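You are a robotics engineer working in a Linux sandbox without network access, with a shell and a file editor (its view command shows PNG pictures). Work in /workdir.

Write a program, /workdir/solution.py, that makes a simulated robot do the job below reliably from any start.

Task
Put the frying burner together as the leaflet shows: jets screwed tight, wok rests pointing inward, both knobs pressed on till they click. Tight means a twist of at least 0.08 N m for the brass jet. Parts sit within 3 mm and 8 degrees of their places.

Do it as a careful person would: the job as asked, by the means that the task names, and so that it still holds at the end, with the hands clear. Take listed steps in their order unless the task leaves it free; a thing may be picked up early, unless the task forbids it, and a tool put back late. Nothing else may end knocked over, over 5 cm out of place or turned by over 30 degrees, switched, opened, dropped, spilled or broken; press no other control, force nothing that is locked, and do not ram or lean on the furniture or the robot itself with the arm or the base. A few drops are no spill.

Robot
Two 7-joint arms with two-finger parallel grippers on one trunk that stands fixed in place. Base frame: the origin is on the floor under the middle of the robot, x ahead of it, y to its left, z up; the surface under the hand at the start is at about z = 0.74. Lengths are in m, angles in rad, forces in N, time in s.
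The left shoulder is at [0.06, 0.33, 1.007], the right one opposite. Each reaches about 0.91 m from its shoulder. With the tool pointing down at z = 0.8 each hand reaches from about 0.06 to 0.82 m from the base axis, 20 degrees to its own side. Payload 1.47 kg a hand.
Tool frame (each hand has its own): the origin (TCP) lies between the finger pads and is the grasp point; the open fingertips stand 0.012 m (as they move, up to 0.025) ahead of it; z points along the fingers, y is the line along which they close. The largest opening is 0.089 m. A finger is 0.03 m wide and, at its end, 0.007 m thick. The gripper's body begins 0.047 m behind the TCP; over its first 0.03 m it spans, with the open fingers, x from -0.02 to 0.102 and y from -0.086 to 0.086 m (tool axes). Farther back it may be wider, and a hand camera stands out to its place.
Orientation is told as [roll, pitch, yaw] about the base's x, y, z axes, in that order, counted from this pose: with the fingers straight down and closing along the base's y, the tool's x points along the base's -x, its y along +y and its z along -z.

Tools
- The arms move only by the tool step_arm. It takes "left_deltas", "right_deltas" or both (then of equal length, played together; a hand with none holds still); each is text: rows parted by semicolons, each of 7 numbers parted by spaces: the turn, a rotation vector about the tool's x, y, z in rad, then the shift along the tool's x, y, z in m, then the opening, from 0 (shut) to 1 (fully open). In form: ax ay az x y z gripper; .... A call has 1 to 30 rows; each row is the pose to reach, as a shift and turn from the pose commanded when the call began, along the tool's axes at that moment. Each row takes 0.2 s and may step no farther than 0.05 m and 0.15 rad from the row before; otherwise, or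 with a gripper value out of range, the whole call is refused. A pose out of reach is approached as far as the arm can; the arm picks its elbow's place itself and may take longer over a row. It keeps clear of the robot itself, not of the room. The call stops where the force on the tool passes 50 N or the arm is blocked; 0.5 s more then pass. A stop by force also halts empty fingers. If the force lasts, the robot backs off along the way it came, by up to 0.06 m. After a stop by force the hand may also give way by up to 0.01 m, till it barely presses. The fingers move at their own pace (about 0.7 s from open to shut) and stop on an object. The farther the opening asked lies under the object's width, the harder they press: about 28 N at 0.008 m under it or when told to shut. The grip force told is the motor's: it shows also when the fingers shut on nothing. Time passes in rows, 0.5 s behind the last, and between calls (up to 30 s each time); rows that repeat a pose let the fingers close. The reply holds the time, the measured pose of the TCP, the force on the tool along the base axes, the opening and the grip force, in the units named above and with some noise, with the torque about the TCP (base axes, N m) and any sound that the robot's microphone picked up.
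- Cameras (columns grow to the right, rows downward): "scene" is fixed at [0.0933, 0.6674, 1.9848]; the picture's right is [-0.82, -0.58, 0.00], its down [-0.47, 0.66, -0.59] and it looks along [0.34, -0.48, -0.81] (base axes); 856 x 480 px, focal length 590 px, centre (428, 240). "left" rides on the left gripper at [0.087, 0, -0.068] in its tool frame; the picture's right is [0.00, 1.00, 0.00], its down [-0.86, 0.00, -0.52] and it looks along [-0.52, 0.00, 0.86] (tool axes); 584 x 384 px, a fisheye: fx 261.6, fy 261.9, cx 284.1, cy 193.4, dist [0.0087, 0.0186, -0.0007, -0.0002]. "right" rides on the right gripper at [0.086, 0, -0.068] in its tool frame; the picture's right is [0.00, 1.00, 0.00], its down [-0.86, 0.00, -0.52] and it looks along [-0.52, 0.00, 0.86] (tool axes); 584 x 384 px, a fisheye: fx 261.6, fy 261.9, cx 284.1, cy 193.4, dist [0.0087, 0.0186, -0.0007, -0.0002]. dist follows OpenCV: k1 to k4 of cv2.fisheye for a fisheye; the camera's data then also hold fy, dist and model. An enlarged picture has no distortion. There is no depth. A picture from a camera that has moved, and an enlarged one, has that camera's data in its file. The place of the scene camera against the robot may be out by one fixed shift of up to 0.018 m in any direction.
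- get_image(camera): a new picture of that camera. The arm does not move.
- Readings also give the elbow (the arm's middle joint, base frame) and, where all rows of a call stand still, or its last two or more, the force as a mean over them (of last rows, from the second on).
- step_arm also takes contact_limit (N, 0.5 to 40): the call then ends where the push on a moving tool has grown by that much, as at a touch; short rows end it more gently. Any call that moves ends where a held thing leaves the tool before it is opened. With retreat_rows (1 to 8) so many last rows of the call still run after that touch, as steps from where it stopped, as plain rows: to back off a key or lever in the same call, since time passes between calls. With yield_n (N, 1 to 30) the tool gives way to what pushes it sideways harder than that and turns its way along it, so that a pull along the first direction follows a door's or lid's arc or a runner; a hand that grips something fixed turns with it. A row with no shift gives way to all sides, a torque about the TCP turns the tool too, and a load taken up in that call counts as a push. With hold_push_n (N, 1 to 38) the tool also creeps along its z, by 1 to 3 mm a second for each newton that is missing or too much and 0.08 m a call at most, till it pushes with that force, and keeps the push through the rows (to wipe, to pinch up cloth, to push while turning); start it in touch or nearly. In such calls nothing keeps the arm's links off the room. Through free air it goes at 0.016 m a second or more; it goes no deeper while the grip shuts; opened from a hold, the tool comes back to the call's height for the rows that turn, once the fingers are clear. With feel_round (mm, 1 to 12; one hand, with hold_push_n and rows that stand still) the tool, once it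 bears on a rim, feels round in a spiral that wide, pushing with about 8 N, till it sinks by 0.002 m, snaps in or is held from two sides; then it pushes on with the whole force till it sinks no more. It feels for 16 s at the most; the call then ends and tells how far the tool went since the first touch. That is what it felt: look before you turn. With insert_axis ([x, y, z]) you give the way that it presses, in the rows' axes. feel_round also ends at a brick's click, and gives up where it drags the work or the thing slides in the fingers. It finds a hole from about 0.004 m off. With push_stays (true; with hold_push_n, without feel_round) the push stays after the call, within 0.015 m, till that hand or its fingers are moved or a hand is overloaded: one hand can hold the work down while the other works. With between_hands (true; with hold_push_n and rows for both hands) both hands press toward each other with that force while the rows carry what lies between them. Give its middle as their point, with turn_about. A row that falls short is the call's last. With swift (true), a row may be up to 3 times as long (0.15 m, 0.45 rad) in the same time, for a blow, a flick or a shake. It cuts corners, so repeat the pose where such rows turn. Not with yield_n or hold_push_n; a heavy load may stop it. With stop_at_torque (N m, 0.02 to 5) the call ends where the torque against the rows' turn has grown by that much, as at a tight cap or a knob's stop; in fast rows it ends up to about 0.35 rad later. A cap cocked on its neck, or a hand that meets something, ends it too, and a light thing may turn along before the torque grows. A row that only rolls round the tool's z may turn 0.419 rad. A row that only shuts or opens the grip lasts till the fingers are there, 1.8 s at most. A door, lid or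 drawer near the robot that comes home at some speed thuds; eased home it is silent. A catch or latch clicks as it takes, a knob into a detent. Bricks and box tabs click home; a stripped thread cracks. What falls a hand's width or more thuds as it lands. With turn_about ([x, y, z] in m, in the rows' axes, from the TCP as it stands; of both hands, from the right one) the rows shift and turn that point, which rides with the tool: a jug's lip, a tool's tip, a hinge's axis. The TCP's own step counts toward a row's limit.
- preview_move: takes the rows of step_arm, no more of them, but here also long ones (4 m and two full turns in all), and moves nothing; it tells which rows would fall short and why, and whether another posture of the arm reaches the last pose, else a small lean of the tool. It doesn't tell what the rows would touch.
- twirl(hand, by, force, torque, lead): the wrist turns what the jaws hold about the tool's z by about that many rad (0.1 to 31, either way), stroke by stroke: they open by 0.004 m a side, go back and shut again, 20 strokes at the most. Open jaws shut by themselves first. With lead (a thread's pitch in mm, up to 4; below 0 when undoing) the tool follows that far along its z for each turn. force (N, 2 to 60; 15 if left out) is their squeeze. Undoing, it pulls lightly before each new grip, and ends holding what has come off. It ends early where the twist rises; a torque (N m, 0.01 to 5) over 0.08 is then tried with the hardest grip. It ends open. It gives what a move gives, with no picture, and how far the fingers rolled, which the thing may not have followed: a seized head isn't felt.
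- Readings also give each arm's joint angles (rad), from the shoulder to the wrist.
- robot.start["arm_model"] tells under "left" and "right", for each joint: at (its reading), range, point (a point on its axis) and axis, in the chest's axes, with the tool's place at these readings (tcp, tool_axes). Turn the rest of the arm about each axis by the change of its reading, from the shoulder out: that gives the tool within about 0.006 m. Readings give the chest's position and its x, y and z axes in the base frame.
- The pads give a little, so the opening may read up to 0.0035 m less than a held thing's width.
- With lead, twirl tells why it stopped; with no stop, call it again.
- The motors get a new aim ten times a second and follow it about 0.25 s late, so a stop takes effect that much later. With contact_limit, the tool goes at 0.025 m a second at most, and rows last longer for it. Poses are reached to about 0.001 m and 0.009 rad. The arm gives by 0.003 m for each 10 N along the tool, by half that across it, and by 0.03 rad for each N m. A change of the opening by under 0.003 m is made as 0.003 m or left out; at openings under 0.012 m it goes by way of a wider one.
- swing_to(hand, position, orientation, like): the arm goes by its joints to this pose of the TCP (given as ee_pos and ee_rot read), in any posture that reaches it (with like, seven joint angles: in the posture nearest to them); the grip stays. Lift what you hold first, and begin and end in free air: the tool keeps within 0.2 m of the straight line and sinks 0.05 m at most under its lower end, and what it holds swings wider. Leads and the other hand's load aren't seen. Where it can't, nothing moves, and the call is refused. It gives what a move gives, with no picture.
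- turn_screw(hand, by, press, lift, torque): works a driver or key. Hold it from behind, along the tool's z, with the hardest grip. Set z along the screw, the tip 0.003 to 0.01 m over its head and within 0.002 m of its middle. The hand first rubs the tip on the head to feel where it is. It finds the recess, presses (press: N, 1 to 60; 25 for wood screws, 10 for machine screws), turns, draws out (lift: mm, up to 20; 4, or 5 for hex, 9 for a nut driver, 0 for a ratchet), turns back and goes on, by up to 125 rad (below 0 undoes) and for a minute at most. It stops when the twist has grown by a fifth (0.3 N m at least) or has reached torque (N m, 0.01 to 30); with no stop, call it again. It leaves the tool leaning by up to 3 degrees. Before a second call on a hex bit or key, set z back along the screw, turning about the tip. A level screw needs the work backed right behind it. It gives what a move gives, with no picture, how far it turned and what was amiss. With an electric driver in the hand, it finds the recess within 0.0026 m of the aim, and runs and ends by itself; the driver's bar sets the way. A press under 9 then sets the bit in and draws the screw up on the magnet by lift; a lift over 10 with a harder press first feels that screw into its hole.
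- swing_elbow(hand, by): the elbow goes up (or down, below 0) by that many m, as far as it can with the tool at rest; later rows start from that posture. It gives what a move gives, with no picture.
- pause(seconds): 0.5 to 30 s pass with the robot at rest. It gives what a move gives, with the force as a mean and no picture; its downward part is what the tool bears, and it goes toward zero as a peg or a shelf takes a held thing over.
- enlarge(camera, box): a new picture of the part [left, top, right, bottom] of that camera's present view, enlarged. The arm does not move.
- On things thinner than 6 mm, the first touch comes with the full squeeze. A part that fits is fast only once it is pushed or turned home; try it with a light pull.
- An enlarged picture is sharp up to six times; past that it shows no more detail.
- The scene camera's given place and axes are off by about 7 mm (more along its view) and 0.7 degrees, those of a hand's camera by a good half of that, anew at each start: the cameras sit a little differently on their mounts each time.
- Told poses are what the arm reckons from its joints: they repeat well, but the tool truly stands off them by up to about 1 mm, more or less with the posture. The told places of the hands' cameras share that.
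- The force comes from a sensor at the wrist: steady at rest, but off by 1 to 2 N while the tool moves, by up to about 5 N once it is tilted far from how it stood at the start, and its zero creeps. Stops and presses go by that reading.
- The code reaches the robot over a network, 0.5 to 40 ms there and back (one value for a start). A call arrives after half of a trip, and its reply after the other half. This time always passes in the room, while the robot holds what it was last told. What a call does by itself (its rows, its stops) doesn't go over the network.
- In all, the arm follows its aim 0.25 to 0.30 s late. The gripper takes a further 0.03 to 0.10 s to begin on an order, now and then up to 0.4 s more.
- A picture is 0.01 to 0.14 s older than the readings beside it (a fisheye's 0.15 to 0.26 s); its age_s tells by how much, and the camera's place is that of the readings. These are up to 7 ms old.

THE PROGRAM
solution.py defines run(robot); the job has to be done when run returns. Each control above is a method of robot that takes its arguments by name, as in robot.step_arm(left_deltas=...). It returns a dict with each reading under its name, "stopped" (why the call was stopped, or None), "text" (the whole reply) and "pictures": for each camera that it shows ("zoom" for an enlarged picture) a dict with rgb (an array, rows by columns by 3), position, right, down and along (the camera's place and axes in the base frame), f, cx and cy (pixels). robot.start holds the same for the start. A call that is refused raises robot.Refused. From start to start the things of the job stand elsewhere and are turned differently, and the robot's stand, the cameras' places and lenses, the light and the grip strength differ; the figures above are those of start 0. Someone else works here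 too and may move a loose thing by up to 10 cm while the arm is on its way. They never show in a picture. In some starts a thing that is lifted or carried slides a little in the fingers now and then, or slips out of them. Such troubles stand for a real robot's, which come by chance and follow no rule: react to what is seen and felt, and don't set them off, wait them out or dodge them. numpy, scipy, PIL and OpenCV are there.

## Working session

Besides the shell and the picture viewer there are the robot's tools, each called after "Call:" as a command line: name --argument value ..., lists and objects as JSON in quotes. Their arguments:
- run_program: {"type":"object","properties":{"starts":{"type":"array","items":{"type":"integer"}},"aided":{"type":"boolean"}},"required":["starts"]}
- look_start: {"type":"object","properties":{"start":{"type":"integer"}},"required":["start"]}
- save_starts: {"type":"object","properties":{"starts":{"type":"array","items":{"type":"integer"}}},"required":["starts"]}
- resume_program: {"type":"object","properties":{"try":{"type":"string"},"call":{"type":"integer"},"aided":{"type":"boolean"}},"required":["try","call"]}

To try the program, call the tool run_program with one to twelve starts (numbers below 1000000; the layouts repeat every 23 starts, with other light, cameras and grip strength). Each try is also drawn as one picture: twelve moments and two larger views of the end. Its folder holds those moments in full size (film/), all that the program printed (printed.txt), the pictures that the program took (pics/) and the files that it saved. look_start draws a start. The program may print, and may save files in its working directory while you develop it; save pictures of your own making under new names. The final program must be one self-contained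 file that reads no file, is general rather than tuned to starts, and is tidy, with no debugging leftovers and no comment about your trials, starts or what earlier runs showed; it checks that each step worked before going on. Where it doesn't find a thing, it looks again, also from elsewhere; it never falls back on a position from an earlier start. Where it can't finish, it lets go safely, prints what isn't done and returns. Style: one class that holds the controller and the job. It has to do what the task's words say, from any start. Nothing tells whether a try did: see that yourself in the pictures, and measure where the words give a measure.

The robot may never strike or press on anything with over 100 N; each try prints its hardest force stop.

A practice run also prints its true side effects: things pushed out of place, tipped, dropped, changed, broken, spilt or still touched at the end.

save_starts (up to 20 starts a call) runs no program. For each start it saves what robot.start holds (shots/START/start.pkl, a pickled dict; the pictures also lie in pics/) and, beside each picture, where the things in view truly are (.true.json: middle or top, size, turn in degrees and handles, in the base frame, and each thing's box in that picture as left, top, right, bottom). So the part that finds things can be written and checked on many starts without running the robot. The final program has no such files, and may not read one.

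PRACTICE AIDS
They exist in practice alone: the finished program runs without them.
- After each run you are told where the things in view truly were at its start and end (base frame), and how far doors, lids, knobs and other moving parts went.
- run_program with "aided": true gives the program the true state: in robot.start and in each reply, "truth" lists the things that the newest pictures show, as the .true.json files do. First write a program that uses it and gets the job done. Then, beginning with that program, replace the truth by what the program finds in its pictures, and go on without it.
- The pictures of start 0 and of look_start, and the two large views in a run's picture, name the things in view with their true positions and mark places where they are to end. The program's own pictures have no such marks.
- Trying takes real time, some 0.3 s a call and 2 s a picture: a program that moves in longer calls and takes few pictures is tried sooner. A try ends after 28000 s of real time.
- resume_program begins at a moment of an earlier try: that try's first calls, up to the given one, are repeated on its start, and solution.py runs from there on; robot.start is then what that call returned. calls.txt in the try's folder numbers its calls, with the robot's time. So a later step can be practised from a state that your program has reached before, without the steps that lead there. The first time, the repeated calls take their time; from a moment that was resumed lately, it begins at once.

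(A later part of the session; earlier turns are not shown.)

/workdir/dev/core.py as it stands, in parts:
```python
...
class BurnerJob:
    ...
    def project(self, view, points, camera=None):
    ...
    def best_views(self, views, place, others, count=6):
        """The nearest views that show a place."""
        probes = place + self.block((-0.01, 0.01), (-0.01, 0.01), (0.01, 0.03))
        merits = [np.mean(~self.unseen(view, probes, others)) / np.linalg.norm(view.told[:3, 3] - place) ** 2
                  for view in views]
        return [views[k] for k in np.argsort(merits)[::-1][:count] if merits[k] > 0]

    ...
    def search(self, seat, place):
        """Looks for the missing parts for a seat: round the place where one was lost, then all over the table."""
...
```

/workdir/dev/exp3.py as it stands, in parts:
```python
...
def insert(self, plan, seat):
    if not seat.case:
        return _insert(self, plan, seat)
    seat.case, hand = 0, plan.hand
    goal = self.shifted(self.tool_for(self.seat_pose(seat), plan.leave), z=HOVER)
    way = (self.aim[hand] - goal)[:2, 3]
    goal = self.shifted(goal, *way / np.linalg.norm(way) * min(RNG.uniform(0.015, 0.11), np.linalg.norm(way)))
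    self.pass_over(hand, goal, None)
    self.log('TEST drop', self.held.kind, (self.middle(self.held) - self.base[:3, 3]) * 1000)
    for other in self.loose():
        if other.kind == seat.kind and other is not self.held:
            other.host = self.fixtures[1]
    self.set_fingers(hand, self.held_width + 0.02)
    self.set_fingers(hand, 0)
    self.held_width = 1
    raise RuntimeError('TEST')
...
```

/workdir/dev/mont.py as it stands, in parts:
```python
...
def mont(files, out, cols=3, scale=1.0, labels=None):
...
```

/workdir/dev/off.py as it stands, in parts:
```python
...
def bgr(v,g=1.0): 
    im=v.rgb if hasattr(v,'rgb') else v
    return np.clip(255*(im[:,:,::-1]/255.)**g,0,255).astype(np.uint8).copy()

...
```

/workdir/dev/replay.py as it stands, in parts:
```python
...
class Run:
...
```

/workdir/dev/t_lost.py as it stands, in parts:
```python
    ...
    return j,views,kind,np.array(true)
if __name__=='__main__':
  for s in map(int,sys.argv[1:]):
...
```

Call:
run_program --starts '[12,13,14,15,16,17,18,19,20,21,22,23]' --aided true

```text
start 12: the program ran to its end; ended at 608 s after 441 calls; force stops 0; side effects: none; picture: runs/022_start12/film.png
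truly, at the start (base frame, m): fibre seal middle [0.431, 0.199, 0.744], turned 166.0 degrees; burner head middle [0.7, 0.082, 0.766], turned -134.0 degrees; flame spreader middle [0.54, 0.185, 0.755], turned 49.0 degrees; wind shield middle [0.711, 0.324, 0.76], turned 16.0 degrees; wok rest middle [0.477, 0.041, 0.781], turned -33.0 degrees; wok rest middle [0.758, -0.489, 0.781], turned 141.0 degrees; wok rest middle [0.72, -0.287, 0.781], turned -13.0 degrees; wok rest middle [0.431, -0.23, 0.781], turned 78.0 degrees; brass jet middle [0.631, -0.255, 0.755], turned 29.0 degrees; brass jet middle [0.47, -0.505, 0.755], turned 168.0 degrees; brass jet middle [0.36, -0.027, 0.755], turned 173.0 degrees; brass jet middle [0.751, -0.373, 0.755], turned -157.0 degrees; brass jet middle [0.666, -0.493, 0.755], turned 162.0 degrees; brass jet middle [0.519, -0.443, 0.755], turned -63.0 degrees; red valve knob middle [0.364, -0.097, 0.756], turned 42.0 degrees; black valve knob middle [0.572, 0.082, 0.756], turned -57.0 degrees
truly, at the end (base frame, m): burner head middle [0.666, -0.07, 0.824], turned -150.0 degrees; flame spreader middle [0.54, 0.185, 0.755], turned 49.0 degrees; wind shield middle [0.711, 0.324, 0.76], turned 16.0 degrees; wok rest middle [0.477, 0.041, 0.781], turned -33.0 degrees; wok rest middle [0.758, -0.489, 0.781], turned 141.0 degrees; wok rest middle [0.72, -0.287, 0.781], turned -13.0 degrees; wok rest middle [0.431, -0.23, 0.781], turned 78.0 degrees; brass jet middle [0.631, -0.255, 0.755], turned 29.0 degrees; brass jet middle [0.47, -0.505, 0.755], turned 168.0 degrees; brass jet middle [0.36, -0.027, 0.755], turned 173.0 degrees; brass jet middle [0.734, -0.104, 0.801], turned -34.0 degrees; brass jet middle [0.666, -0.493, 0.755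], turned 162.0 degrees; brass jet middle [0.519, -0.443, 0.755], turned -63.0 degrees; red valve knob middle [0.364, -0.097, 0.756], turned 42.0 degrees; black valve knob middle [0.572, 0.082, 0.756], turned -57.0 degrees; jet rack middle [0.53, -0.325, 0.748], turned -90.0 degrees
Setback: the jet has slipped out of the fingers.
Setback: the jet cannot be gripped where it seems to be.
Setback: the jet cannot be gripped where it seems to be.
WATCHDOG

start 13: the program ran to its end; ended at 1256 s after 899 calls; force stops 0; side effects: none; picture: runs/022_start13/film.png
truly, at the start (base frame, m): fibre seal middle [0.47, -0.227, 0.744], turned 180.0 degrees; burner head middle [0.587, 0.178, 0.766], turned 120.0 degrees; flame spreader middle [0.429, 0.023, 0.755], turned -98.0 degrees; wind shield middle [0.663, 0.411, 0.76], turned -156.0 degrees; wok rest middle [0.464, -0.413, 0.781], turned 148.0 degrees; wok rest middle [0.764, -0.17, 0.781], turned -96.0 degrees; wok rest middle [0.773, -0.33, 0.781], turned 176.0 degrees; wok rest middle [0.68, -0.346, 0.781], turned 51.0 degrees; brass jet middle [0.684, -0.178, 0.755], turned -65.0 degrees; brass jet middle [0.568, -0.274, 0.763], turned 5.0 degrees; brass jet middle [0.538, -0.108, 0.755], turned -46.0 degrees; brass jet middle [0.806, -0.484, 0.755], turned -108.0 degrees; brass jet middle [0.427, -0.313, 0.755], turned -40.0 degrees; brass jet middle [0.394, -0.16, 0.755], turned -63.0 degrees; red valve knob middle [0.798, -0.259, 0.756], turned 126.0 degrees; black valve knob middle [0.461, 0.152, 0.756], turned 113.0 degrees
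truly, at the end (base frame, m): burner head middle [0.715, -0.02, 0.824], turned 90.0 degrees; flame spreader middle [0.715, -0.02, 0.849], turned -57.0 degrees; wind shield middle [0.715, -0.02, 0.81], turned -142.0 degrees; wok rest middle [0.778, -0.082, 0.831], turned -45.0 degrees; wok rest middle [0.764, -0.17, 0.781], turned -96.0 degrees; wok rest middle [0.654, -0.082, 0.831], turned -135.0 degrees; wok rest middle [0.696, -0.431, 0.749], turned 1.0 degrees; brass jet middle [0.684, -0.178, 0.755], turned -65.0 degrees; brass jet middle [0.681, -0.04, 0.828], turned 60.0 degrees; brass jet middle [0.538, -0.108, 0.755], turned -46.0 degrees; brass jet middle [0.75, -0.04, 0.828], turned 45.0 degrees; brass jet middle [0.427, -0.313, 0.755], turned -40.0 degrees; brass jet middle [0.394, -0.16, 0.755], turned -63.0 degrees; red valve knob middle [0.567, 0.007, 0.792], turned -176.0 degrees; black valve knob middle [0.567, -0.047, 0.792], turned 167.0 degrees; jet rack middle [0.579, -0.311, 0.748], turned -90.0 degrees
Setback: the jet has slipped out of the fingers.
Setback: the jet has slipped out of the fingers.
Setback: the spreader has slipped out of the fingers.
Setback: the rest has slipped out of the fingers.
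Setback: the black knob has slipped out of the fingers.
The burner is put together.

start 14: the program ran to its end; ended at 920 s after 643 calls; force stops 0; side effects: none; picture: runs/022_start14/film.png
truly, at the start (base frame, m): fibre seal middle [0.654, 0.388, 0.744], turned 52.0 degrees; burner head middle [0.569, 0.236, 0.766], turned -20.0 degrees; flame spreader middle [0.377, 0.236, 0.755], turned -117.0 degrees; wind shield middle [0.813, 0.387, 0.76], turned -15.0 degrees; wok rest middle [0.615, -0.167, 0.781], turned -92.0 degrees; wok rest middle [0.66, -0.415, 0.781], turned 16.0 degrees; wok rest middle [0.676, -0.273, 0.781], turned 138.0 degrees; wok rest middle [0.804, -0.23, 0.781], turned -103.0 degrees; brass jet middle [0.737, -0.247, 0.755], turned 18.0 degrees; brass jet middle [0.613, -0.274, 0.755], turned 13.0 degrees; brass jet middle [0.436, -0.27, 0.755], turned -177.0 degrees; brass jet middle [0.534, 0.122, 0.755], turned 50.0 degrees; brass jet middle [0.476, -0.166, 0.755], turned -8.0 degrees; brass jet middle [0.518, -0.133, 0.755], turned -46.0 degrees; red valve knob middle [0.356, -0.299, 0.756], turned -162.0 degrees; black valve knob middle [0.431, 0.043, 0.756], turned -82.0 degrees
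truly, at the end (base frame, m): burner head middle [0.665, -0.02, 0.824], turned -33.0 degrees; flame spreader middle [0.664, -0.02, 0.849], turned -149.0 degrees; wind shield middle [0.666, -0.021, 0.81], turned -9.0 degrees; wok rest middle [0.615, -0.167, 0.781], turned -92.0 degrees; wok rest middle [0.702, -0.037, 0.848], turned 97.0 degrees; wok rest middle [0.676, -0.273, 0.781], turned 138.0 degrees; wok rest middle [0.804, -0.23, 0.781], turned -103.0 degrees; brass jet middle [0.737, -0.247, 0.755], turned 18.0 degrees; brass jet middle [0.613, -0.274, 0.755], turned 13.0 degrees; brass jet middle [0.436, -0.27, 0.755], turned -177.0 degrees; brass jet middle [0.698, -0.042, 0.828], turned 57.0 degrees; brass jet middle [0.629, -0.038, 0.828], turned 26.0 degrees; brass jet middle [0.518, -0.133, 0.755], turned -46.0 degrees; red valve knob middle [0.356, -0.299, 0.756], turned -162.0 degrees; black valve knob middle [0.431, 0.043, 0.756], turned -82.0 degrees; jet rack middle [0.53, -0.275, 0.748], turned -90.0 degrees
Setback: the jet has slipped out of the fingers.
Setback: the jet cannot be gripped where it seems to be.
Setback: the jet has slipped out of the fingers.
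Setback: the shield is not where it was.
Setback: the rest has slipped out of the fingers.
Setback: the rest cannot be gripped where it seems to be.
WATCHDOG

start 15: the program ran to its end; ended at 1206 s after 879 calls; force stops 0; side effects: none; picture: runs/022_start15/film.png
truly, at the start (base frame, m): fibre seal middle [0.412, 0.141, 0.744], turned -173.0 degrees; burner head middle [0.787, 0.127, 0.766], turned -82.0 degrees; flame spreader middle [0.587, 0.058, 0.755], turned 83.0 degrees; wind shield middle [0.719, 0.319, 0.76], turned -126.0 degrees; wok rest middle [0.845, -0.533, 0.781], turned -119.0 degrees; wok rest middle [0.439, -0.434, 0.781], turned 76.0 degrees; wok rest middle [0.663, -0.588, 0.781], turned 81.0 degrees; wok rest middle [0.818, -0.313, 0.781], turned 71.0 degrees; brass jet middle [0.568, -0.034, 0.755], turned -162.0 degrees; brass jet middle [0.664, -0.47, 0.755], turned 149.0 degrees; brass jet middle [0.712, -0.282, 0.755], turned 180.0 degrees; brass jet middle [0.682, -0.401, 0.755], turned 143.0 degrees; brass jet middle [0.444, -0.282, 0.755], turned 3.0 degrees; brass jet middle [0.687, -0.322, 0.755], turned -13.0 degrees; red valve knob middle [0.42, -0.172, 0.756], turned 20.0 degrees; black valve knob middle [0.427, -0.082, 0.756], turned 147.0 degrees
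truly, at the end (base frame, m): burner head middle [0.715, -0.12, 0.824], turned -90.0 degrees; flame spreader middle [0.698, -0.051, 0.812], turned 148.0 degrees; wind shield middle [0.719, 0.319, 0.76], turned -126.0 degrees; wok rest middle [0.845, -0.533, 0.781], turned -119.0 degrees; wok rest middle [0.439, -0.434, 0.781], turned 76.0 degrees; wok rest middle [0.663, -0.588, 0.781], turned 81.0 degrees; wok rest middle [0.818, -0.313, 0.781], turned 71.0 degrees; brass jet middle [0.568, -0.034, 0.755], turned -162.0 degrees; brass jet middle [0.664, -0.47, 0.755], turned 149.0 degrees; brass jet middle [0.721, -0.296, 0.748], turned -149.0 degrees; brass jet middle [0.681, -0.14, 0.828], turned -100.0 degrees; brass jet middle [0.444, -0.282, 0.755], turned 3.0 degrees; brass jet middle [0.75, -0.14, 0.828], turned 41.0 degrees; red valve knob middle [0.42, -0.172, 0.756], turned 20.0 degrees; black valve knob middle [0.427, -0.082, 0.756], turned 147.0 degrees; jet rack middle [0.58, -0.375, 0.748], turned -90.0 degrees
Setback: the jet has slipped out of the fingers.
Setback: the jet has slipped out of the fingers.
Setback: the spreader has slipped out of the fingers.
Setback: the spreader cannot be gripped where it seems to be.
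Setback: the spreader cannot be gripped where it seems to be.
Setback: the spreader cannot be gripped where it seems to be.
Setback: the spreader cannot be gripped where it seems to be.
Setback: the spreader cannot be gripped where it seems to be.
Setback: the spreader cannot be gripped where it seems to be.
WATCHDOG

start 16: the program ran to its end; ended at 588 s after 439 calls; force stops 0; side effects: none; picture: runs/022_start16/film.png
truly, at the start (base frame, m): fibre seal middle [0.44, 0.066, 0.744], turned -54.0 degrees; burner head middle [0.682, 0.161, 0.766], turned 137.0 degrees; flame spreader middle [0.426, 0.362, 0.755], turned 92.0 degrees; wind shield middle [0.735, 0.385, 0.76], turned 93.0 degrees; wok rest middle [0.615, -0.277, 0.781], turned -108.0 degrees; wok rest middle [0.734, -0.209, 0.781], turned 152.0 degrees; wok rest middle [0.44, -0.429, 0.781], turned 78.0 degrees; wok rest middle [0.594, -0.38, 0.781], turned 4.0 degrees; brass jet middle [0.69, -0.413, 0.755], turned 13.0 degrees; brass jet middle [0.738, -0.287, 0.755], turned 91.0 degrees; brass jet middle [0.649, -0.204, 0.755], turned -47.0 degrees; brass jet middle [0.319, -0.125, 0.755], turned -39.0 degrees; brass jet middle [0.511, -0.154, 0.755], turned 96.0 degrees; brass jet middle [0.424, -0.046, 0.755], turned -116.0 degrees; red valve knob middle [0.443, -0.241, 0.756], turned 161.0 degrees; black valve knob middle [0.45, 0.26, 0.756], turned 39.0 degrees
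truly, at the end (base frame, m): burner head middle [0.666, -0.02, 0.824], turned 150.0 degrees; flame spreader middle [0.426, 0.362, 0.755], turned 92.0 degrees; wind shield middle [0.735, 0.385, 0.76], turned 93.0 degrees; wok rest middle [0.615, -0.277, 0.781], turned -108.0 degrees; wok rest middle [0.373, -0.012, 0.781], turned -135.0 degrees; wok rest middle [0.44, -0.429, 0.781], turned 78.0 degrees; wok rest middle [0.594, -0.38, 0.781], turned 4.0 degrees; brass jet middle [0.69, -0.413, 0.755], turned 13.0 degrees; brass jet middle [0.738, -0.287, 0.755], turned 91.0 degrees; brass jet middle [0.649, -0.204, 0.755], turned -47.0 degrees; brass jet middle [0.319, -0.125, 0.755], turned -39.0 degrees; brass jet middle [0.511, -0.154, 0.755], turned 96.0 degrees; brass jet middle [0.68, -0.165, 0.748], turned -139.0 degrees; red valve knob middle [0.443, -0.241, 0.756], turned 161.0 degrees; black valve knob middle [0.45, 0.26, 0.756], turned 39.0 degrees; jet rack middle [0.53, -0.275, 0.748], turned -90.0 degrees
Setback: the jet has slipped out of the fingers.
Setback: the jet cannot be gripped where it seems to be.
Setback: the jet cannot be gripped where it seems to be.
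WATCHDOG

start 17: the program ran to its end; ended at 782 s after 563 calls; force stops 0; side effects: none; picture: runs/022_start17/film.png
truly, at the start (base frame, m): fibre seal middle [0.5, 0.262, 0.744], turned 75.0 degrees; burner head middle [0.728, 0.085, 0.766], turned 122.0 degrees; flame spreader middle [0.499, 0.057, 0.755], turned 93.0 degrees; wind shield middle [0.7, 0.287, 0.76], turned -121.0 degrees; wok rest middle [0.413, -0.492, 0.781], turned 55.0 degrees; wok rest middle [0.771, -0.284, 0.781], turned -112.0 degrees; wok rest middle [0.754, -0.511, 0.781], turned 27.0 degrees; wok rest middle [0.654, -0.276, 0.781], turned -13.0 degrees; brass jet middle [0.563, -0.268, 0.755], turned 51.0 degrees; brass jet middle [0.477, -0.491, 0.755], turned 3.0 degrees; brass jet middle [0.624, -0.42, 0.755], turned -31.0 degrees; brass jet middle [0.555, -0.569, 0.755], turned 27.0 degrees; brass jet middle [0.737, -0.45, 0.755], turned 10.0 degrees; brass jet middle [0.728, -0.352, 0.755], turned 96.0 degrees; red valve knob middle [0.637, -0.37, 0.756], turned 97.0 degrees; black valve knob middle [0.425, -0.039, 0.756], turned 126.0 degrees
truly, at the end (base frame, m): burner head middle [0.665, -0.12, 0.824], turned 87.0 degrees; flame spreader middle [0.499, 0.057, 0.755], turned 93.0 degrees; wind shield middle [0.7, 0.287, 0.76], turned -121.0 degrees; wok rest middle [0.413, -0.492, 0.781], turned 55.0 degrees; wok rest middle [0.771, -0.284, 0.781], turned -112.0 degrees; wok rest middle [0.399, -0.238, 0.781], turned -168.0 degrees; wok rest middle [0.654, -0.276, 0.781], turned -13.0 degrees; brass jet middle [0.563, -0.268, 0.755], turned 51.0 degrees; brass jet middle [0.477, -0.491, 0.755], turned 3.0 degrees; brass jet middle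 [0.597, -0.183, 0.805], turned -152.0 degrees; brass jet middle [0.699, -0.141, 0.828], turned 11.0 degrees; brass jet middle [0.737, -0.45, 0.755], turned 10.0 degrees; brass jet middle [0.728, -0.352, 0.755], turned 96.0 degrees; red valve knob middle [0.637, -0.37, 0.756], turned 97.0 degrees; black valve knob middle [0.425, -0.039, 0.756], turned 126.0 degrees; jet rack middle [0.53, -0.375, 0.748], turned -90.0 degrees
Setback: the jet has slipped out of the fingers.
Setback: the jet has slipped out of the fingers.
Setback: the jet is not where it was.
WATCHDOG

start 18: the program ran to its end; ended at 804 s after 574 calls; force stops 0; side effects: none; picture: runs/022_start18/film.png
truly, at the start (base frame, m): fibre seal middle [0.488, 0.314, 0.744], turned 113.0 degrees; burner head middle [0.693, 0.158, 0.766], turned -88.0 degrees; flame spreader middle [0.407, 0.083, 0.755], turned 174.0 degrees; wind shield middle [0.811, 0.468, 0.76], turned -148.0 degrees; wok rest middle [0.494, -0.086, 0.781], turned 63.0 degrees; wok rest middle [0.662, -0.175, 0.781], turned 96.0 degrees; wok rest middle [0.604, -0.105, 0.781], turned -40.0 degrees; wok rest middle [0.612, -0.35, 0.781], turned 0.0 degrees; brass jet middle [0.687, -0.271, 0.755], turned -99.0 degrees; brass jet middle [0.716, -0.11, 0.755], turned 61.0 degrees; brass jet middle [0.708, -0.192, 0.755], turned -12.0 degrees; brass jet middle [0.705, -0.381, 0.755], turned -91.0 degrees; brass jet middle [0.553, -0.331, 0.755], turned 97.0 degrees; brass jet middle [0.578, -0.418, 0.755], turned -175.0 degrees; red valve knob middle [0.367, -0.246, 0.756], turned 45.0 degrees; black valve knob middle [0.6, 0.441, 0.756], turned -164.0 degrees
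truly, at the end (base frame, m): burner head middle [0.665, 0.03, 0.824], turned -94.0 degrees; flame spreader middle [0.665, 0.03, 0.849], turned 154.0 degrees; wind shield middle [0.666, 0.029, 0.81], turned 113.0 degrees; wok rest middle [0.494, -0.086, 0.781], turned 63.0 degrees; wok rest middle [0.662, -0.175, 0.781], turned 96.0 degrees; wok rest middle [0.69, 0.116, 0.817], turned 13.0 degrees; wok rest middle [0.612, -0.35, 0.781], turned 0.0 degrees; brass jet middle [0.698, 0.007, 0.828], turned 24.0 degrees; brass jet middle [0.716, -0.11, 0.755], turned 61.0 degrees; brass jet middle [0.708, -0.192, 0.755], turned -12.0 degrees; brass jet middle [0.629, 0.013, 0.828], turned -33.0 degrees; brass jet middle [0.553, -0.331, 0.755], turned 97.0 degrees; brass jet middle [0.578, -0.418, 0.755], turned -175.0 degrees; red valve knob middle [0.367, -0.246, 0.756], turned 45.0 degrees; black valve knob middle [0.6, 0.441, 0.756], turned -164.0 degrees; jet rack middle [0.53, -0.225, 0.748], turned -90.0 degrees
Setback: the jet is not where it was.
Setback: the jet has slipped out of the fingers.
Setback: the jet has slipped out of the fingers.
Setback: the rest has slipped out of the fingers.
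WATCHDOG

start 19: the program ran to its end; ended at 786 s after 584 calls; force stops 0; side effects: none; picture: runs/022_start19/film.png
truly, at the start (base frame, m): fibre seal middle [0.576, 0.249, 0.744], turned 25.0 degrees; burner head middle [0.613, 0.132, 0.766], turned 106.0 degrees; flame spreader middle [0.512, 0.012, 0.755], turned -41.0 degrees; wind shield middle [0.733, 0.403, 0.76], turned 17.0 degrees; wok rest middle [0.642, -0.255, 0.781], turned 130.0 degrees; wok rest middle [0.481, -0.46, 0.781], turned 166.0 degrees; wok rest middle [0.645, -0.43, 0.781], turned -166.0 degrees; wok rest middle [0.703, -0.283, 0.781], turned 76.0 degrees; brass jet middle [0.672, -0.495, 0.755], turned 26.0 degrees; brass jet middle [0.591, -0.479, 0.755], turned 71.0 degrees; brass jet middle [0.482, -0.258, 0.763], turned -99.0 degrees; brass jet middle [0.444, -0.357, 0.755], turned 4.0 degrees; brass jet middle [0.649, -0.371, 0.755], turned 5.0 degrees; brass jet middle [0.457, -0.314, 0.748], turned -90.0 degrees; red valve knob middle [0.418, -0.236, 0.756], turned -163.0 degrees; black valve knob middle [0.482, 0.294, 0.756], turned -141.0 degrees
truly, at the end (base frame, m): burner head middle [0.665, -0.069, 0.824], turned 90.0 degrees; flame spreader middle [0.512, 0.012, 0.755], turned -41.0 degrees; wind shield middle [0.733, 0.403, 0.76], turned 17.0 degrees; wok rest middle [0.383, -0.097, 0.781], turned -124.0 degrees; wok rest middle [0.481, -0.46, 0.781], turned 166.0 degrees; wok rest middle [0.645, -0.43, 0.781], turned -166.0 degrees; wok rest middle [0.379, 0.036, 0.781], turned 61.0 degrees; brass jet middle [0.659, -0.216, 0.748], turned 34.0 degrees; brass jet middle [0.591, -0.479, 0.755], turned 71.0 degrees; brass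 jet middle [0.7, -0.089, 0.828], turned -55.0 degrees; brass jet middle [0.444, -0.357, 0.755], turned 4.0 degrees; brass jet middle [0.649, -0.371, 0.755], turned 5.0 degrees; brass jet middle [0.457, -0.314, 0.748], turned -90.0 degrees; red valve knob middle [0.418, -0.236, 0.756], turned -163.0 degrees; black valve knob middle [0.482, 0.294, 0.756], turned -141.0 degrees; jet rack middle [0.531, -0.32, 0.748], turned -88.0 degrees
Setback: the seal is not where it was.
Setback: the jet has slipped out of the fingers.
Setback: the jet has slipped out of the fingers.
Setback: the rest did not get to a free place.
Setback: the jet cannot be gripped where it seems to be.
Setback: the jet cannot be gripped where it seems to be.
WATCHDOG

start 20: the program ran to its end; ended at 827 s after 574 calls; force stops 0; side effects: none; picture: runs/022_start20/film.png
truly, at the start (base frame, m): fibre seal middle [0.465, 0.332, 0.744], turned -164.0 degrees; burner head middle [0.643, 0.133, 0.766], turned -171.0 degrees; flame spreader middle [0.465, 0.228, 0.755], turned -21.0 degrees; wind shield middle [0.714, 0.348, 0.76], turned 71.0 degrees; wok rest middle [0.36, -0.339, 0.781], turned 6.0 degrees; wok rest middle [0.672, -0.241, 0.781], turned 74.0 degrees; wok rest middle [0.544, -0.469, 0.781], turned -137.0 degrees; wok rest middle [0.769, -0.303, 0.781], turned -82.0 degrees; brass jet middle [0.396, -0.217, 0.755], turned -78.0 degrees; brass jet middle [0.401, 0.039, 0.755], turned -6.0 degrees; brass jet middle [0.383, -0.107, 0.755], turned -136.0 degrees; brass jet middle [0.724, -0.306, 0.755], turned 155.0 degrees; brass jet middle [0.447, -0.126, 0.755], turned -29.0 degrees; brass jet middle [0.665, -0.42, 0.755], turned -18.0 degrees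; red valve knob middle [0.489, -0.192, 0.756], turned 162.0 degrees; black valve knob middle [0.532, 0.183, 0.756], turned -172.0 degrees
truly, at the end (base frame, m): burner head middle [0.665, -0.071, 0.824], turned 149.0 degrees; flame spreader middle [0.665, -0.071, 0.849], turned -52.0 degrees; wind shield middle [0.665, -0.07, 0.81], turned 63.0 degrees; wok rest middle [0.36, -0.339, 0.781], turned 6.0 degrees; wok rest middle [0.926, 0.134, 0.749], turned -89.0 degrees; wok rest middle [0.544, -0.469, 0.781], turned -137.0 degrees; wok rest middle [0.769, -0.303, 0.781], turned -82.0 degrees; brass jet middle [0.396, -0.217, 0.755], turned -78.0 degrees; brass jet middle [0.401, 0.039, 0.755], turned -6.0 degrees; brass jet middle [0.7, -0.091, 0.828], turned 90.0 degrees; brass jet middle [0.724, -0.306, 0.755], turned 155.0 degrees; brass jet middle [0.447, -0.126, 0.755], turned -29.0 degrees; brass jet middle [0.63, -0.09, 0.828], turned 48.0 degrees; red valve knob middle [0.423, -0.175, 0.756], turned 171.0 degrees; black valve knob middle [0.532, 0.183, 0.756], turned -172.0 degrees; jet rack middle [0.53, -0.327, 0.748], turned -90.0 degrees
Setback: the jet has slipped out of the fingers.
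Setback: the jet has slipped out of the fingers.
Setback: the rest has slipped out of the fingers.
Setback: the rest cannot be gripped where it seems to be.
Setback: the rest cannot be gripped where it seems to be.
Setback: the rest cannot be gripped where it seems to be.
Setback: the rest cannot be gripped where it seems to be.
WATCHDOG

start 21: the program ran to its end; ended at 1163 s after 891 calls; force stops 0; side effects: none; picture: runs/022_start21/film.png
truly, at the start (base frame, m): fibre seal middle [0.425, -0.155, 0.744], turned 171.0 degrees; burner head middle [0.705, 0.097, 0.766], turned 2.0 degrees; flame spreader middle [0.514, 0.091, 0.755], turned -28.0 degrees; wind shield middle [0.638, 0.348, 0.76], turned 102.0 degrees; wok rest middle [0.536, -0.258, 0.781], turned -40.0 degrees; wok rest middle [0.643, -0.392, 0.781], turned -109.0 degrees; wok rest middle [0.628, -0.289, 0.781], turned 93.0 degrees; wok rest middle [0.834, -0.465, 0.781], turned 2.0 degrees; brass jet middle [0.411, -0.352, 0.755], turned -150.0 degrees; brass jet middle [0.567, -0.492, 0.755], turned 53.0 degrees; brass jet middle [0.64, -0.45, 0.755], turned -116.0 degrees; brass jet middle [0.747, -0.463, 0.755], turned 42.0 degrees; brass jet middle [0.776, -0.403, 0.755], turned 33.0 degrees; brass jet middle [0.415, -0.086, 0.755], turned -42.0 degrees; red valve knob middle [0.398, -0.519, 0.756], turned 32.0 degrees; black valve knob middle [0.502, 0.195, 0.756], turned -10.0 degrees
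truly, at the end (base frame, m): burner head middle [0.665, -0.12, 0.824], turned -30.0 degrees; flame spreader middle [0.634, -0.057, 0.816], turned 133.0 degrees; wind shield middle [0.638, 0.348, 0.76], turned 102.0 degrees; wok rest middle [0.536, -0.258, 0.781], turned -40.0 degrees; wok rest middle [0.643, -0.392, 0.781], turned -109.0 degrees; wok rest middle [0.387, -0.233, 0.781], turned 18.0 degrees; wok rest middle [0.834, -0.465, 0.781], turned 2.0 degrees; brass jet middle [0.411, -0.352, 0.755], turned -150.0 degrees; brass jet middle [0.631, -0.141, 0.828], turned 137.0 degrees; brass jet middle [0.64, -0.45, 0.755], turned -116.0 degrees; brass jet middle [0.747, -0.463, 0.755], turned 42.0 degrees; brass jet middle [0.776, -0.403, 0.755], turned 33.0 degrees; brass jet middle [0.7, -0.14, 0.828], turned -145.0 degrees; red valve knob middle [0.398, -0.519, 0.756], turned 32.0 degrees; black valve knob middle [0.502, 0.195, 0.756], turned -10.0 degrees; leaflet middle [0.906, -0.134, 0.873], turned -87.0 degrees
Setback: the jet has slipped out of the fingers.
Setback: the jet has slipped out of the fingers.
Setback: the spreader has slipped out of the fingers.
Setback: the spreader cannot be gripped where it seems to be.
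Setback: the spreader cannot be gripped where it seems to be.
Setback: the spreader cannot be gripped where it seems to be.
WATCHDOG

start 22: the program ran to its end; ended at 888 s after 603 calls; force stops 0; side effects: none; picture: runs/022_start22/film.png
truly, at the start (base frame, m): fibre seal middle [0.423, 0.315, 0.744], turned -114.0 degrees; burner head middle [0.713, 0.268, 0.766], turned -76.0 degrees; flame spreader middle [0.582, 0.398, 0.755], turned 44.0 degrees; wind shield middle [0.739, 0.456, 0.76], turned 120.0 degrees; wok rest middle [0.522, 0.163, 0.781], turned 134.0 degrees; wok rest middle [0.711, -0.272, 0.781], turned -14.0 degrees; wok rest middle [0.465, -0.354, 0.781], turned 26.0 degrees; wok rest middle [0.735, -0.186, 0.781], turned -115.0 degrees; brass jet middle [0.455, -0.028, 0.755], turned 5.0 degrees; brass jet middle [0.43, -0.195, 0.755], turned -115.0 degrees; brass jet middle [0.749, -0.057, 0.755], turned 172.0 degrees; brass jet middle [0.371, -0.295, 0.755], turned 148.0 degrees; brass jet middle [0.626, -0.28, 0.755], turned -173.0 degrees; brass jet middle [0.651, -0.344, 0.755], turned -93.0 degrees; red valve knob middle [0.538, 0.232, 0.756], turned 78.0 degrees; black valve knob middle [0.416, 0.169, 0.756], turned -153.0 degrees
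truly, at the end (base frame, m): burner head middle [0.665, 0.08, 0.824], turned -92.0 degrees; flame spreader middle [0.665, 0.08, 0.849], turned 14.0 degrees; wind shield middle [0.665, 0.08, 0.81], turned 94.0 degrees; wok rest middle [0.353, 0.372, 0.749], turned -168.0 degrees; wok rest middle [0.711, -0.272, 0.781], turned -14.0 degrees; wok rest middle [0.465, -0.354, 0.781], turned 26.0 degrees; wok rest middle [0.735, -0.186, 0.781], turned -115.0 degrees; brass jet middle [0.699, 0.059, 0.828], turned 102.0 degrees; brass jet middle [0.43, -0.195, 0.755], turned -115.0 degrees; brass jet middle [0.749, -0.057, 0.755], turned 172.0 degrees; brass jet middle [0.371, -0.295, 0.755], turned 148.0 degrees; brass jet middle [0.626, -0.28, 0.755], turned -173.0 degrees; brass jet middle [0.63, 0.061, 0.828], turned -159.0 degrees; red valve knob middle [0.538, 0.232, 0.756], turned 78.0 degrees; black valve knob middle [0.416, 0.169, 0.756], turned -153.0 degrees
Setback: the jet has slipped out of the fingers.
Setback: the jet has slipped out of the fingers.
Setback: the rest has slipped out of the fingers.
Setback: the rest cannot be gripped where it seems to be.
WATCHDOG

start 23: the program ran to its end; ended at 1299 s after 933 calls; force stops 0; side effects: none; picture: runs/022_start23/film.png
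truly, at the start (base frame, m): fibre seal middle [0.519, 0.186, 0.744], turned -91.0 degrees; burner head middle [0.643, 0.168, 0.766], turned -56.0 degrees; flame spreader middle [0.445, 0.173, 0.755], turned -84.0 degrees; wind shield middle [0.601, 0.407, 0.76], turned -17.0 degrees; wok rest middle [0.394, -0.277, 0.781], turned -72.0 degrees; wok rest middle [0.64, -0.226, 0.781], turned -86.0 degrees; wok rest middle [0.811, -0.35, 0.781], turned 18.0 degrees; wok rest middle [0.515, -0.427, 0.781], turned -148.0 degrees; brass jet middle [0.724, -0.251, 0.755], turned 45.0 degrees; brass jet middle [0.722, -0.481, 0.755], turned -43.0 degrees; brass jet middle [0.368, -0.177, 0.755], turned -176.0 degrees; brass jet middle [0.469, -0.354, 0.748], turned -13.0 degrees; brass jet middle [0.744, -0.209, 0.755], turned -112.0 degrees; brass jet middle [0.365, -0.385, 0.755], turned 6.0 degrees; red valve knob middle [0.425, 0.005, 0.756], turned -73.0 degrees; black valve knob middle [0.513, 0.252, 0.756], turned 85.0 degrees
truly, at the end (base frame, m): burner head middle [0.665, -0.021, 0.824], turned -91.0 degrees; flame spreader middle [0.665, -0.02, 0.849], turned -40.0 degrees; wind shield middle [0.665, -0.02, 0.81], turned -46.0 degrees; wok rest middle [0.394, -0.277, 0.781], turned -72.0 degrees; wok rest middle [0.604, -0.082, 0.831], turned -135.0 degrees; wok rest middle [0.811, -0.35, 0.781], turned 18.0 degrees; wok rest middle [0.728, -0.082, 0.831], turned -45.0 degrees; brass jet middle [0.699, -0.041, 0.828], turned 103.0 degrees; brass jet middle [0.63, -0.04, 0.828], turned 16.0 degrees; brass jet middle [0.368, -0.177, 0.755], turned -176.0 degrees; brass jet middle [0.469, -0.354, 0.748], turned -13.0 degrees; brass jet middle [0.744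, -0.209, 0.755], turned -112.0 degrees; brass jet middle [0.365, -0.385, 0.755], turned 6.0 degrees; red valve knob middle [0.517, 0.007, 0.792], turned -78.0 degrees; black valve knob middle [0.517, -0.047, 0.792], turned 122.0 degrees; jet rack middle [0.525, -0.254, 0.748], turned -95.0 degrees
Setback: the jet has slipped out of the fingers.
Setback: the jet has slipped out of the fingers.
Setback: the spreader has slipped out of the fingers.
Setback: the rest has slipped out of the fingers.
Setback: the black knob has slipped out of the fingers.
Setback: the black knob has slipped out of the fingers.
Setback: the black knob is not between the fingers.
Setback: the black knob is not where it was.
The burner is put together.
```

```bash
cd /workdir/dev
cat > t_stuck.py <<'E'
from replay import *
TRUE={12:('jet',(.734,-.104,.801)),16:('jet',(.68,-.165,.748)),19:('jet',(.659,-.216,.748)),17:('jet',(.597,-.183,.805)),15:('spreader',(.698,-.051,.812)),
      21:('spreader',(.634,-.057,.816)),14:('rest',(.702,-.037,.848)),18:('rest',(.69,.116,.817))}
def load(s):
    r=Run('022',s); t0=[float(l.split()[0]) for l in r.lines if 'TEST drop' in l][-1]
    t1=[float(l.split()[0]) for l in r.lines if ' things ' in l and float(l.split()[0])>t0]; t1=t1[0] if t1 else t0+25
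    return r,[v for t in r.T[(r.T>t0)&(r.T<=t1+.1)] for v in r.views(t,.0887)[1]],t0
if __name__=='__main__':
    ims=[]
    for s,(kind,p) in TRUE.items():
        r,views,t0=load(s); j=r.j; p=np.array(p); v=j.best_views(views[::2],p-(0,0,.015),j.fixtures)[0]
        u=j.project(v,p[None])[0]; im=cv2.getRectSubPix(bgr(v,.7),(120,100),(float(u[0]),float(u[1]))); ims.append(cv2.resize(im,None,fx=2.7,fy=2.7,interpolation=cv2.INTER_CUBIC))
        print(s,[re.sub(r'(things \d+).*; ',r'\1 ',l).strip()[:70] for l in r.lines if l and float(l.split()[0])>t0 and re.search(' things | plan ',l)][:4])
    mont(ims,'/tmp/stuck.png',4,1,list(TRUE))
E
python3 t_stuck.py
```

```text
Traceback (most recent call last):
  File "/workdir/dev/t_stuck.py", line 11, in <module>
    r,views,t0=load(s); j=r.j; p=np.array(p); v=j.best_views(views[::2],p-(0,0,.015),j.fixtures)[0]
               ~~~~^^^
  File "/workdir/dev/t_stuck.py", line 5, in load
    r=Run('022',s); t0=[float(l.split()[0]) for l in r.lines if 'TEST drop' in l][-1]
  File "/workdir/dev/replay.py", line 6, in __init__
    j=r.j=BurnerJob(Fake(s%23)); j.log=lambda *a: None; j.log_fit=lambda *a: None
                    ~~~~^^^^^^
  File "/workdir/dev/off.py", line 9, in __init__
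    def __init__(s,i): s.start=pickle.load(open(f'/workdir/shots/{i}/start.pkl','rb'))
                                           ~~~~^^^^^^^^^^^^^^^^^^^^^^^^^^^^^^^^^^^^^^
FileNotFoundError: [Errno 2] No such file or directory: '/workdir/shots/12/start.pkl'
```

View /tmp/stuck.png

```text
The path /tmp/stuck.png does not exist. Please provide a valid path.
```

```bash
cd /workdir; ls; wc -l dev/src/*.py; cat dev/build.sh
```

```text
__pycache__
dev
pics
runs
shots
solution.py
start0
   137 dev/src/00_head.py
   148 dev/src/10_geom.py
   203 dev/src/20_move.py
    53 dev/src/30_cam.py
   152 dev/src/40_fit.py
   175 dev/src/50_find.py
   273 dev/src/60_plan.py
   149 dev/src/65_survey.py
   195 dev/src/70_handle.py
   149 dev/src/75_fasten.py
   163 dev/src/80_job.py
    71 dev/src/90_dev.py
     4 dev/src/95_dev.py
     7 dev/src/99_run.py
  1879 total
#!/bin/bash
# usage: dev/build.sh [final | experiment.py]  -> solution.py ; always refreshes dev/core.py
cd /workdir; cat dev/src/*.py > dev/core.py; cp dev/core.py solution.py
if [ "$1" = final ]; then cat $(ls dev/src/*.py | grep -v "9._dev") | grep -v '# DEV$' > solution.py
elif [ -n "$1" ]; then cat "$@" >> solution.py; fi
python3 -m py_compile solution.py && wc -l solution.py
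```

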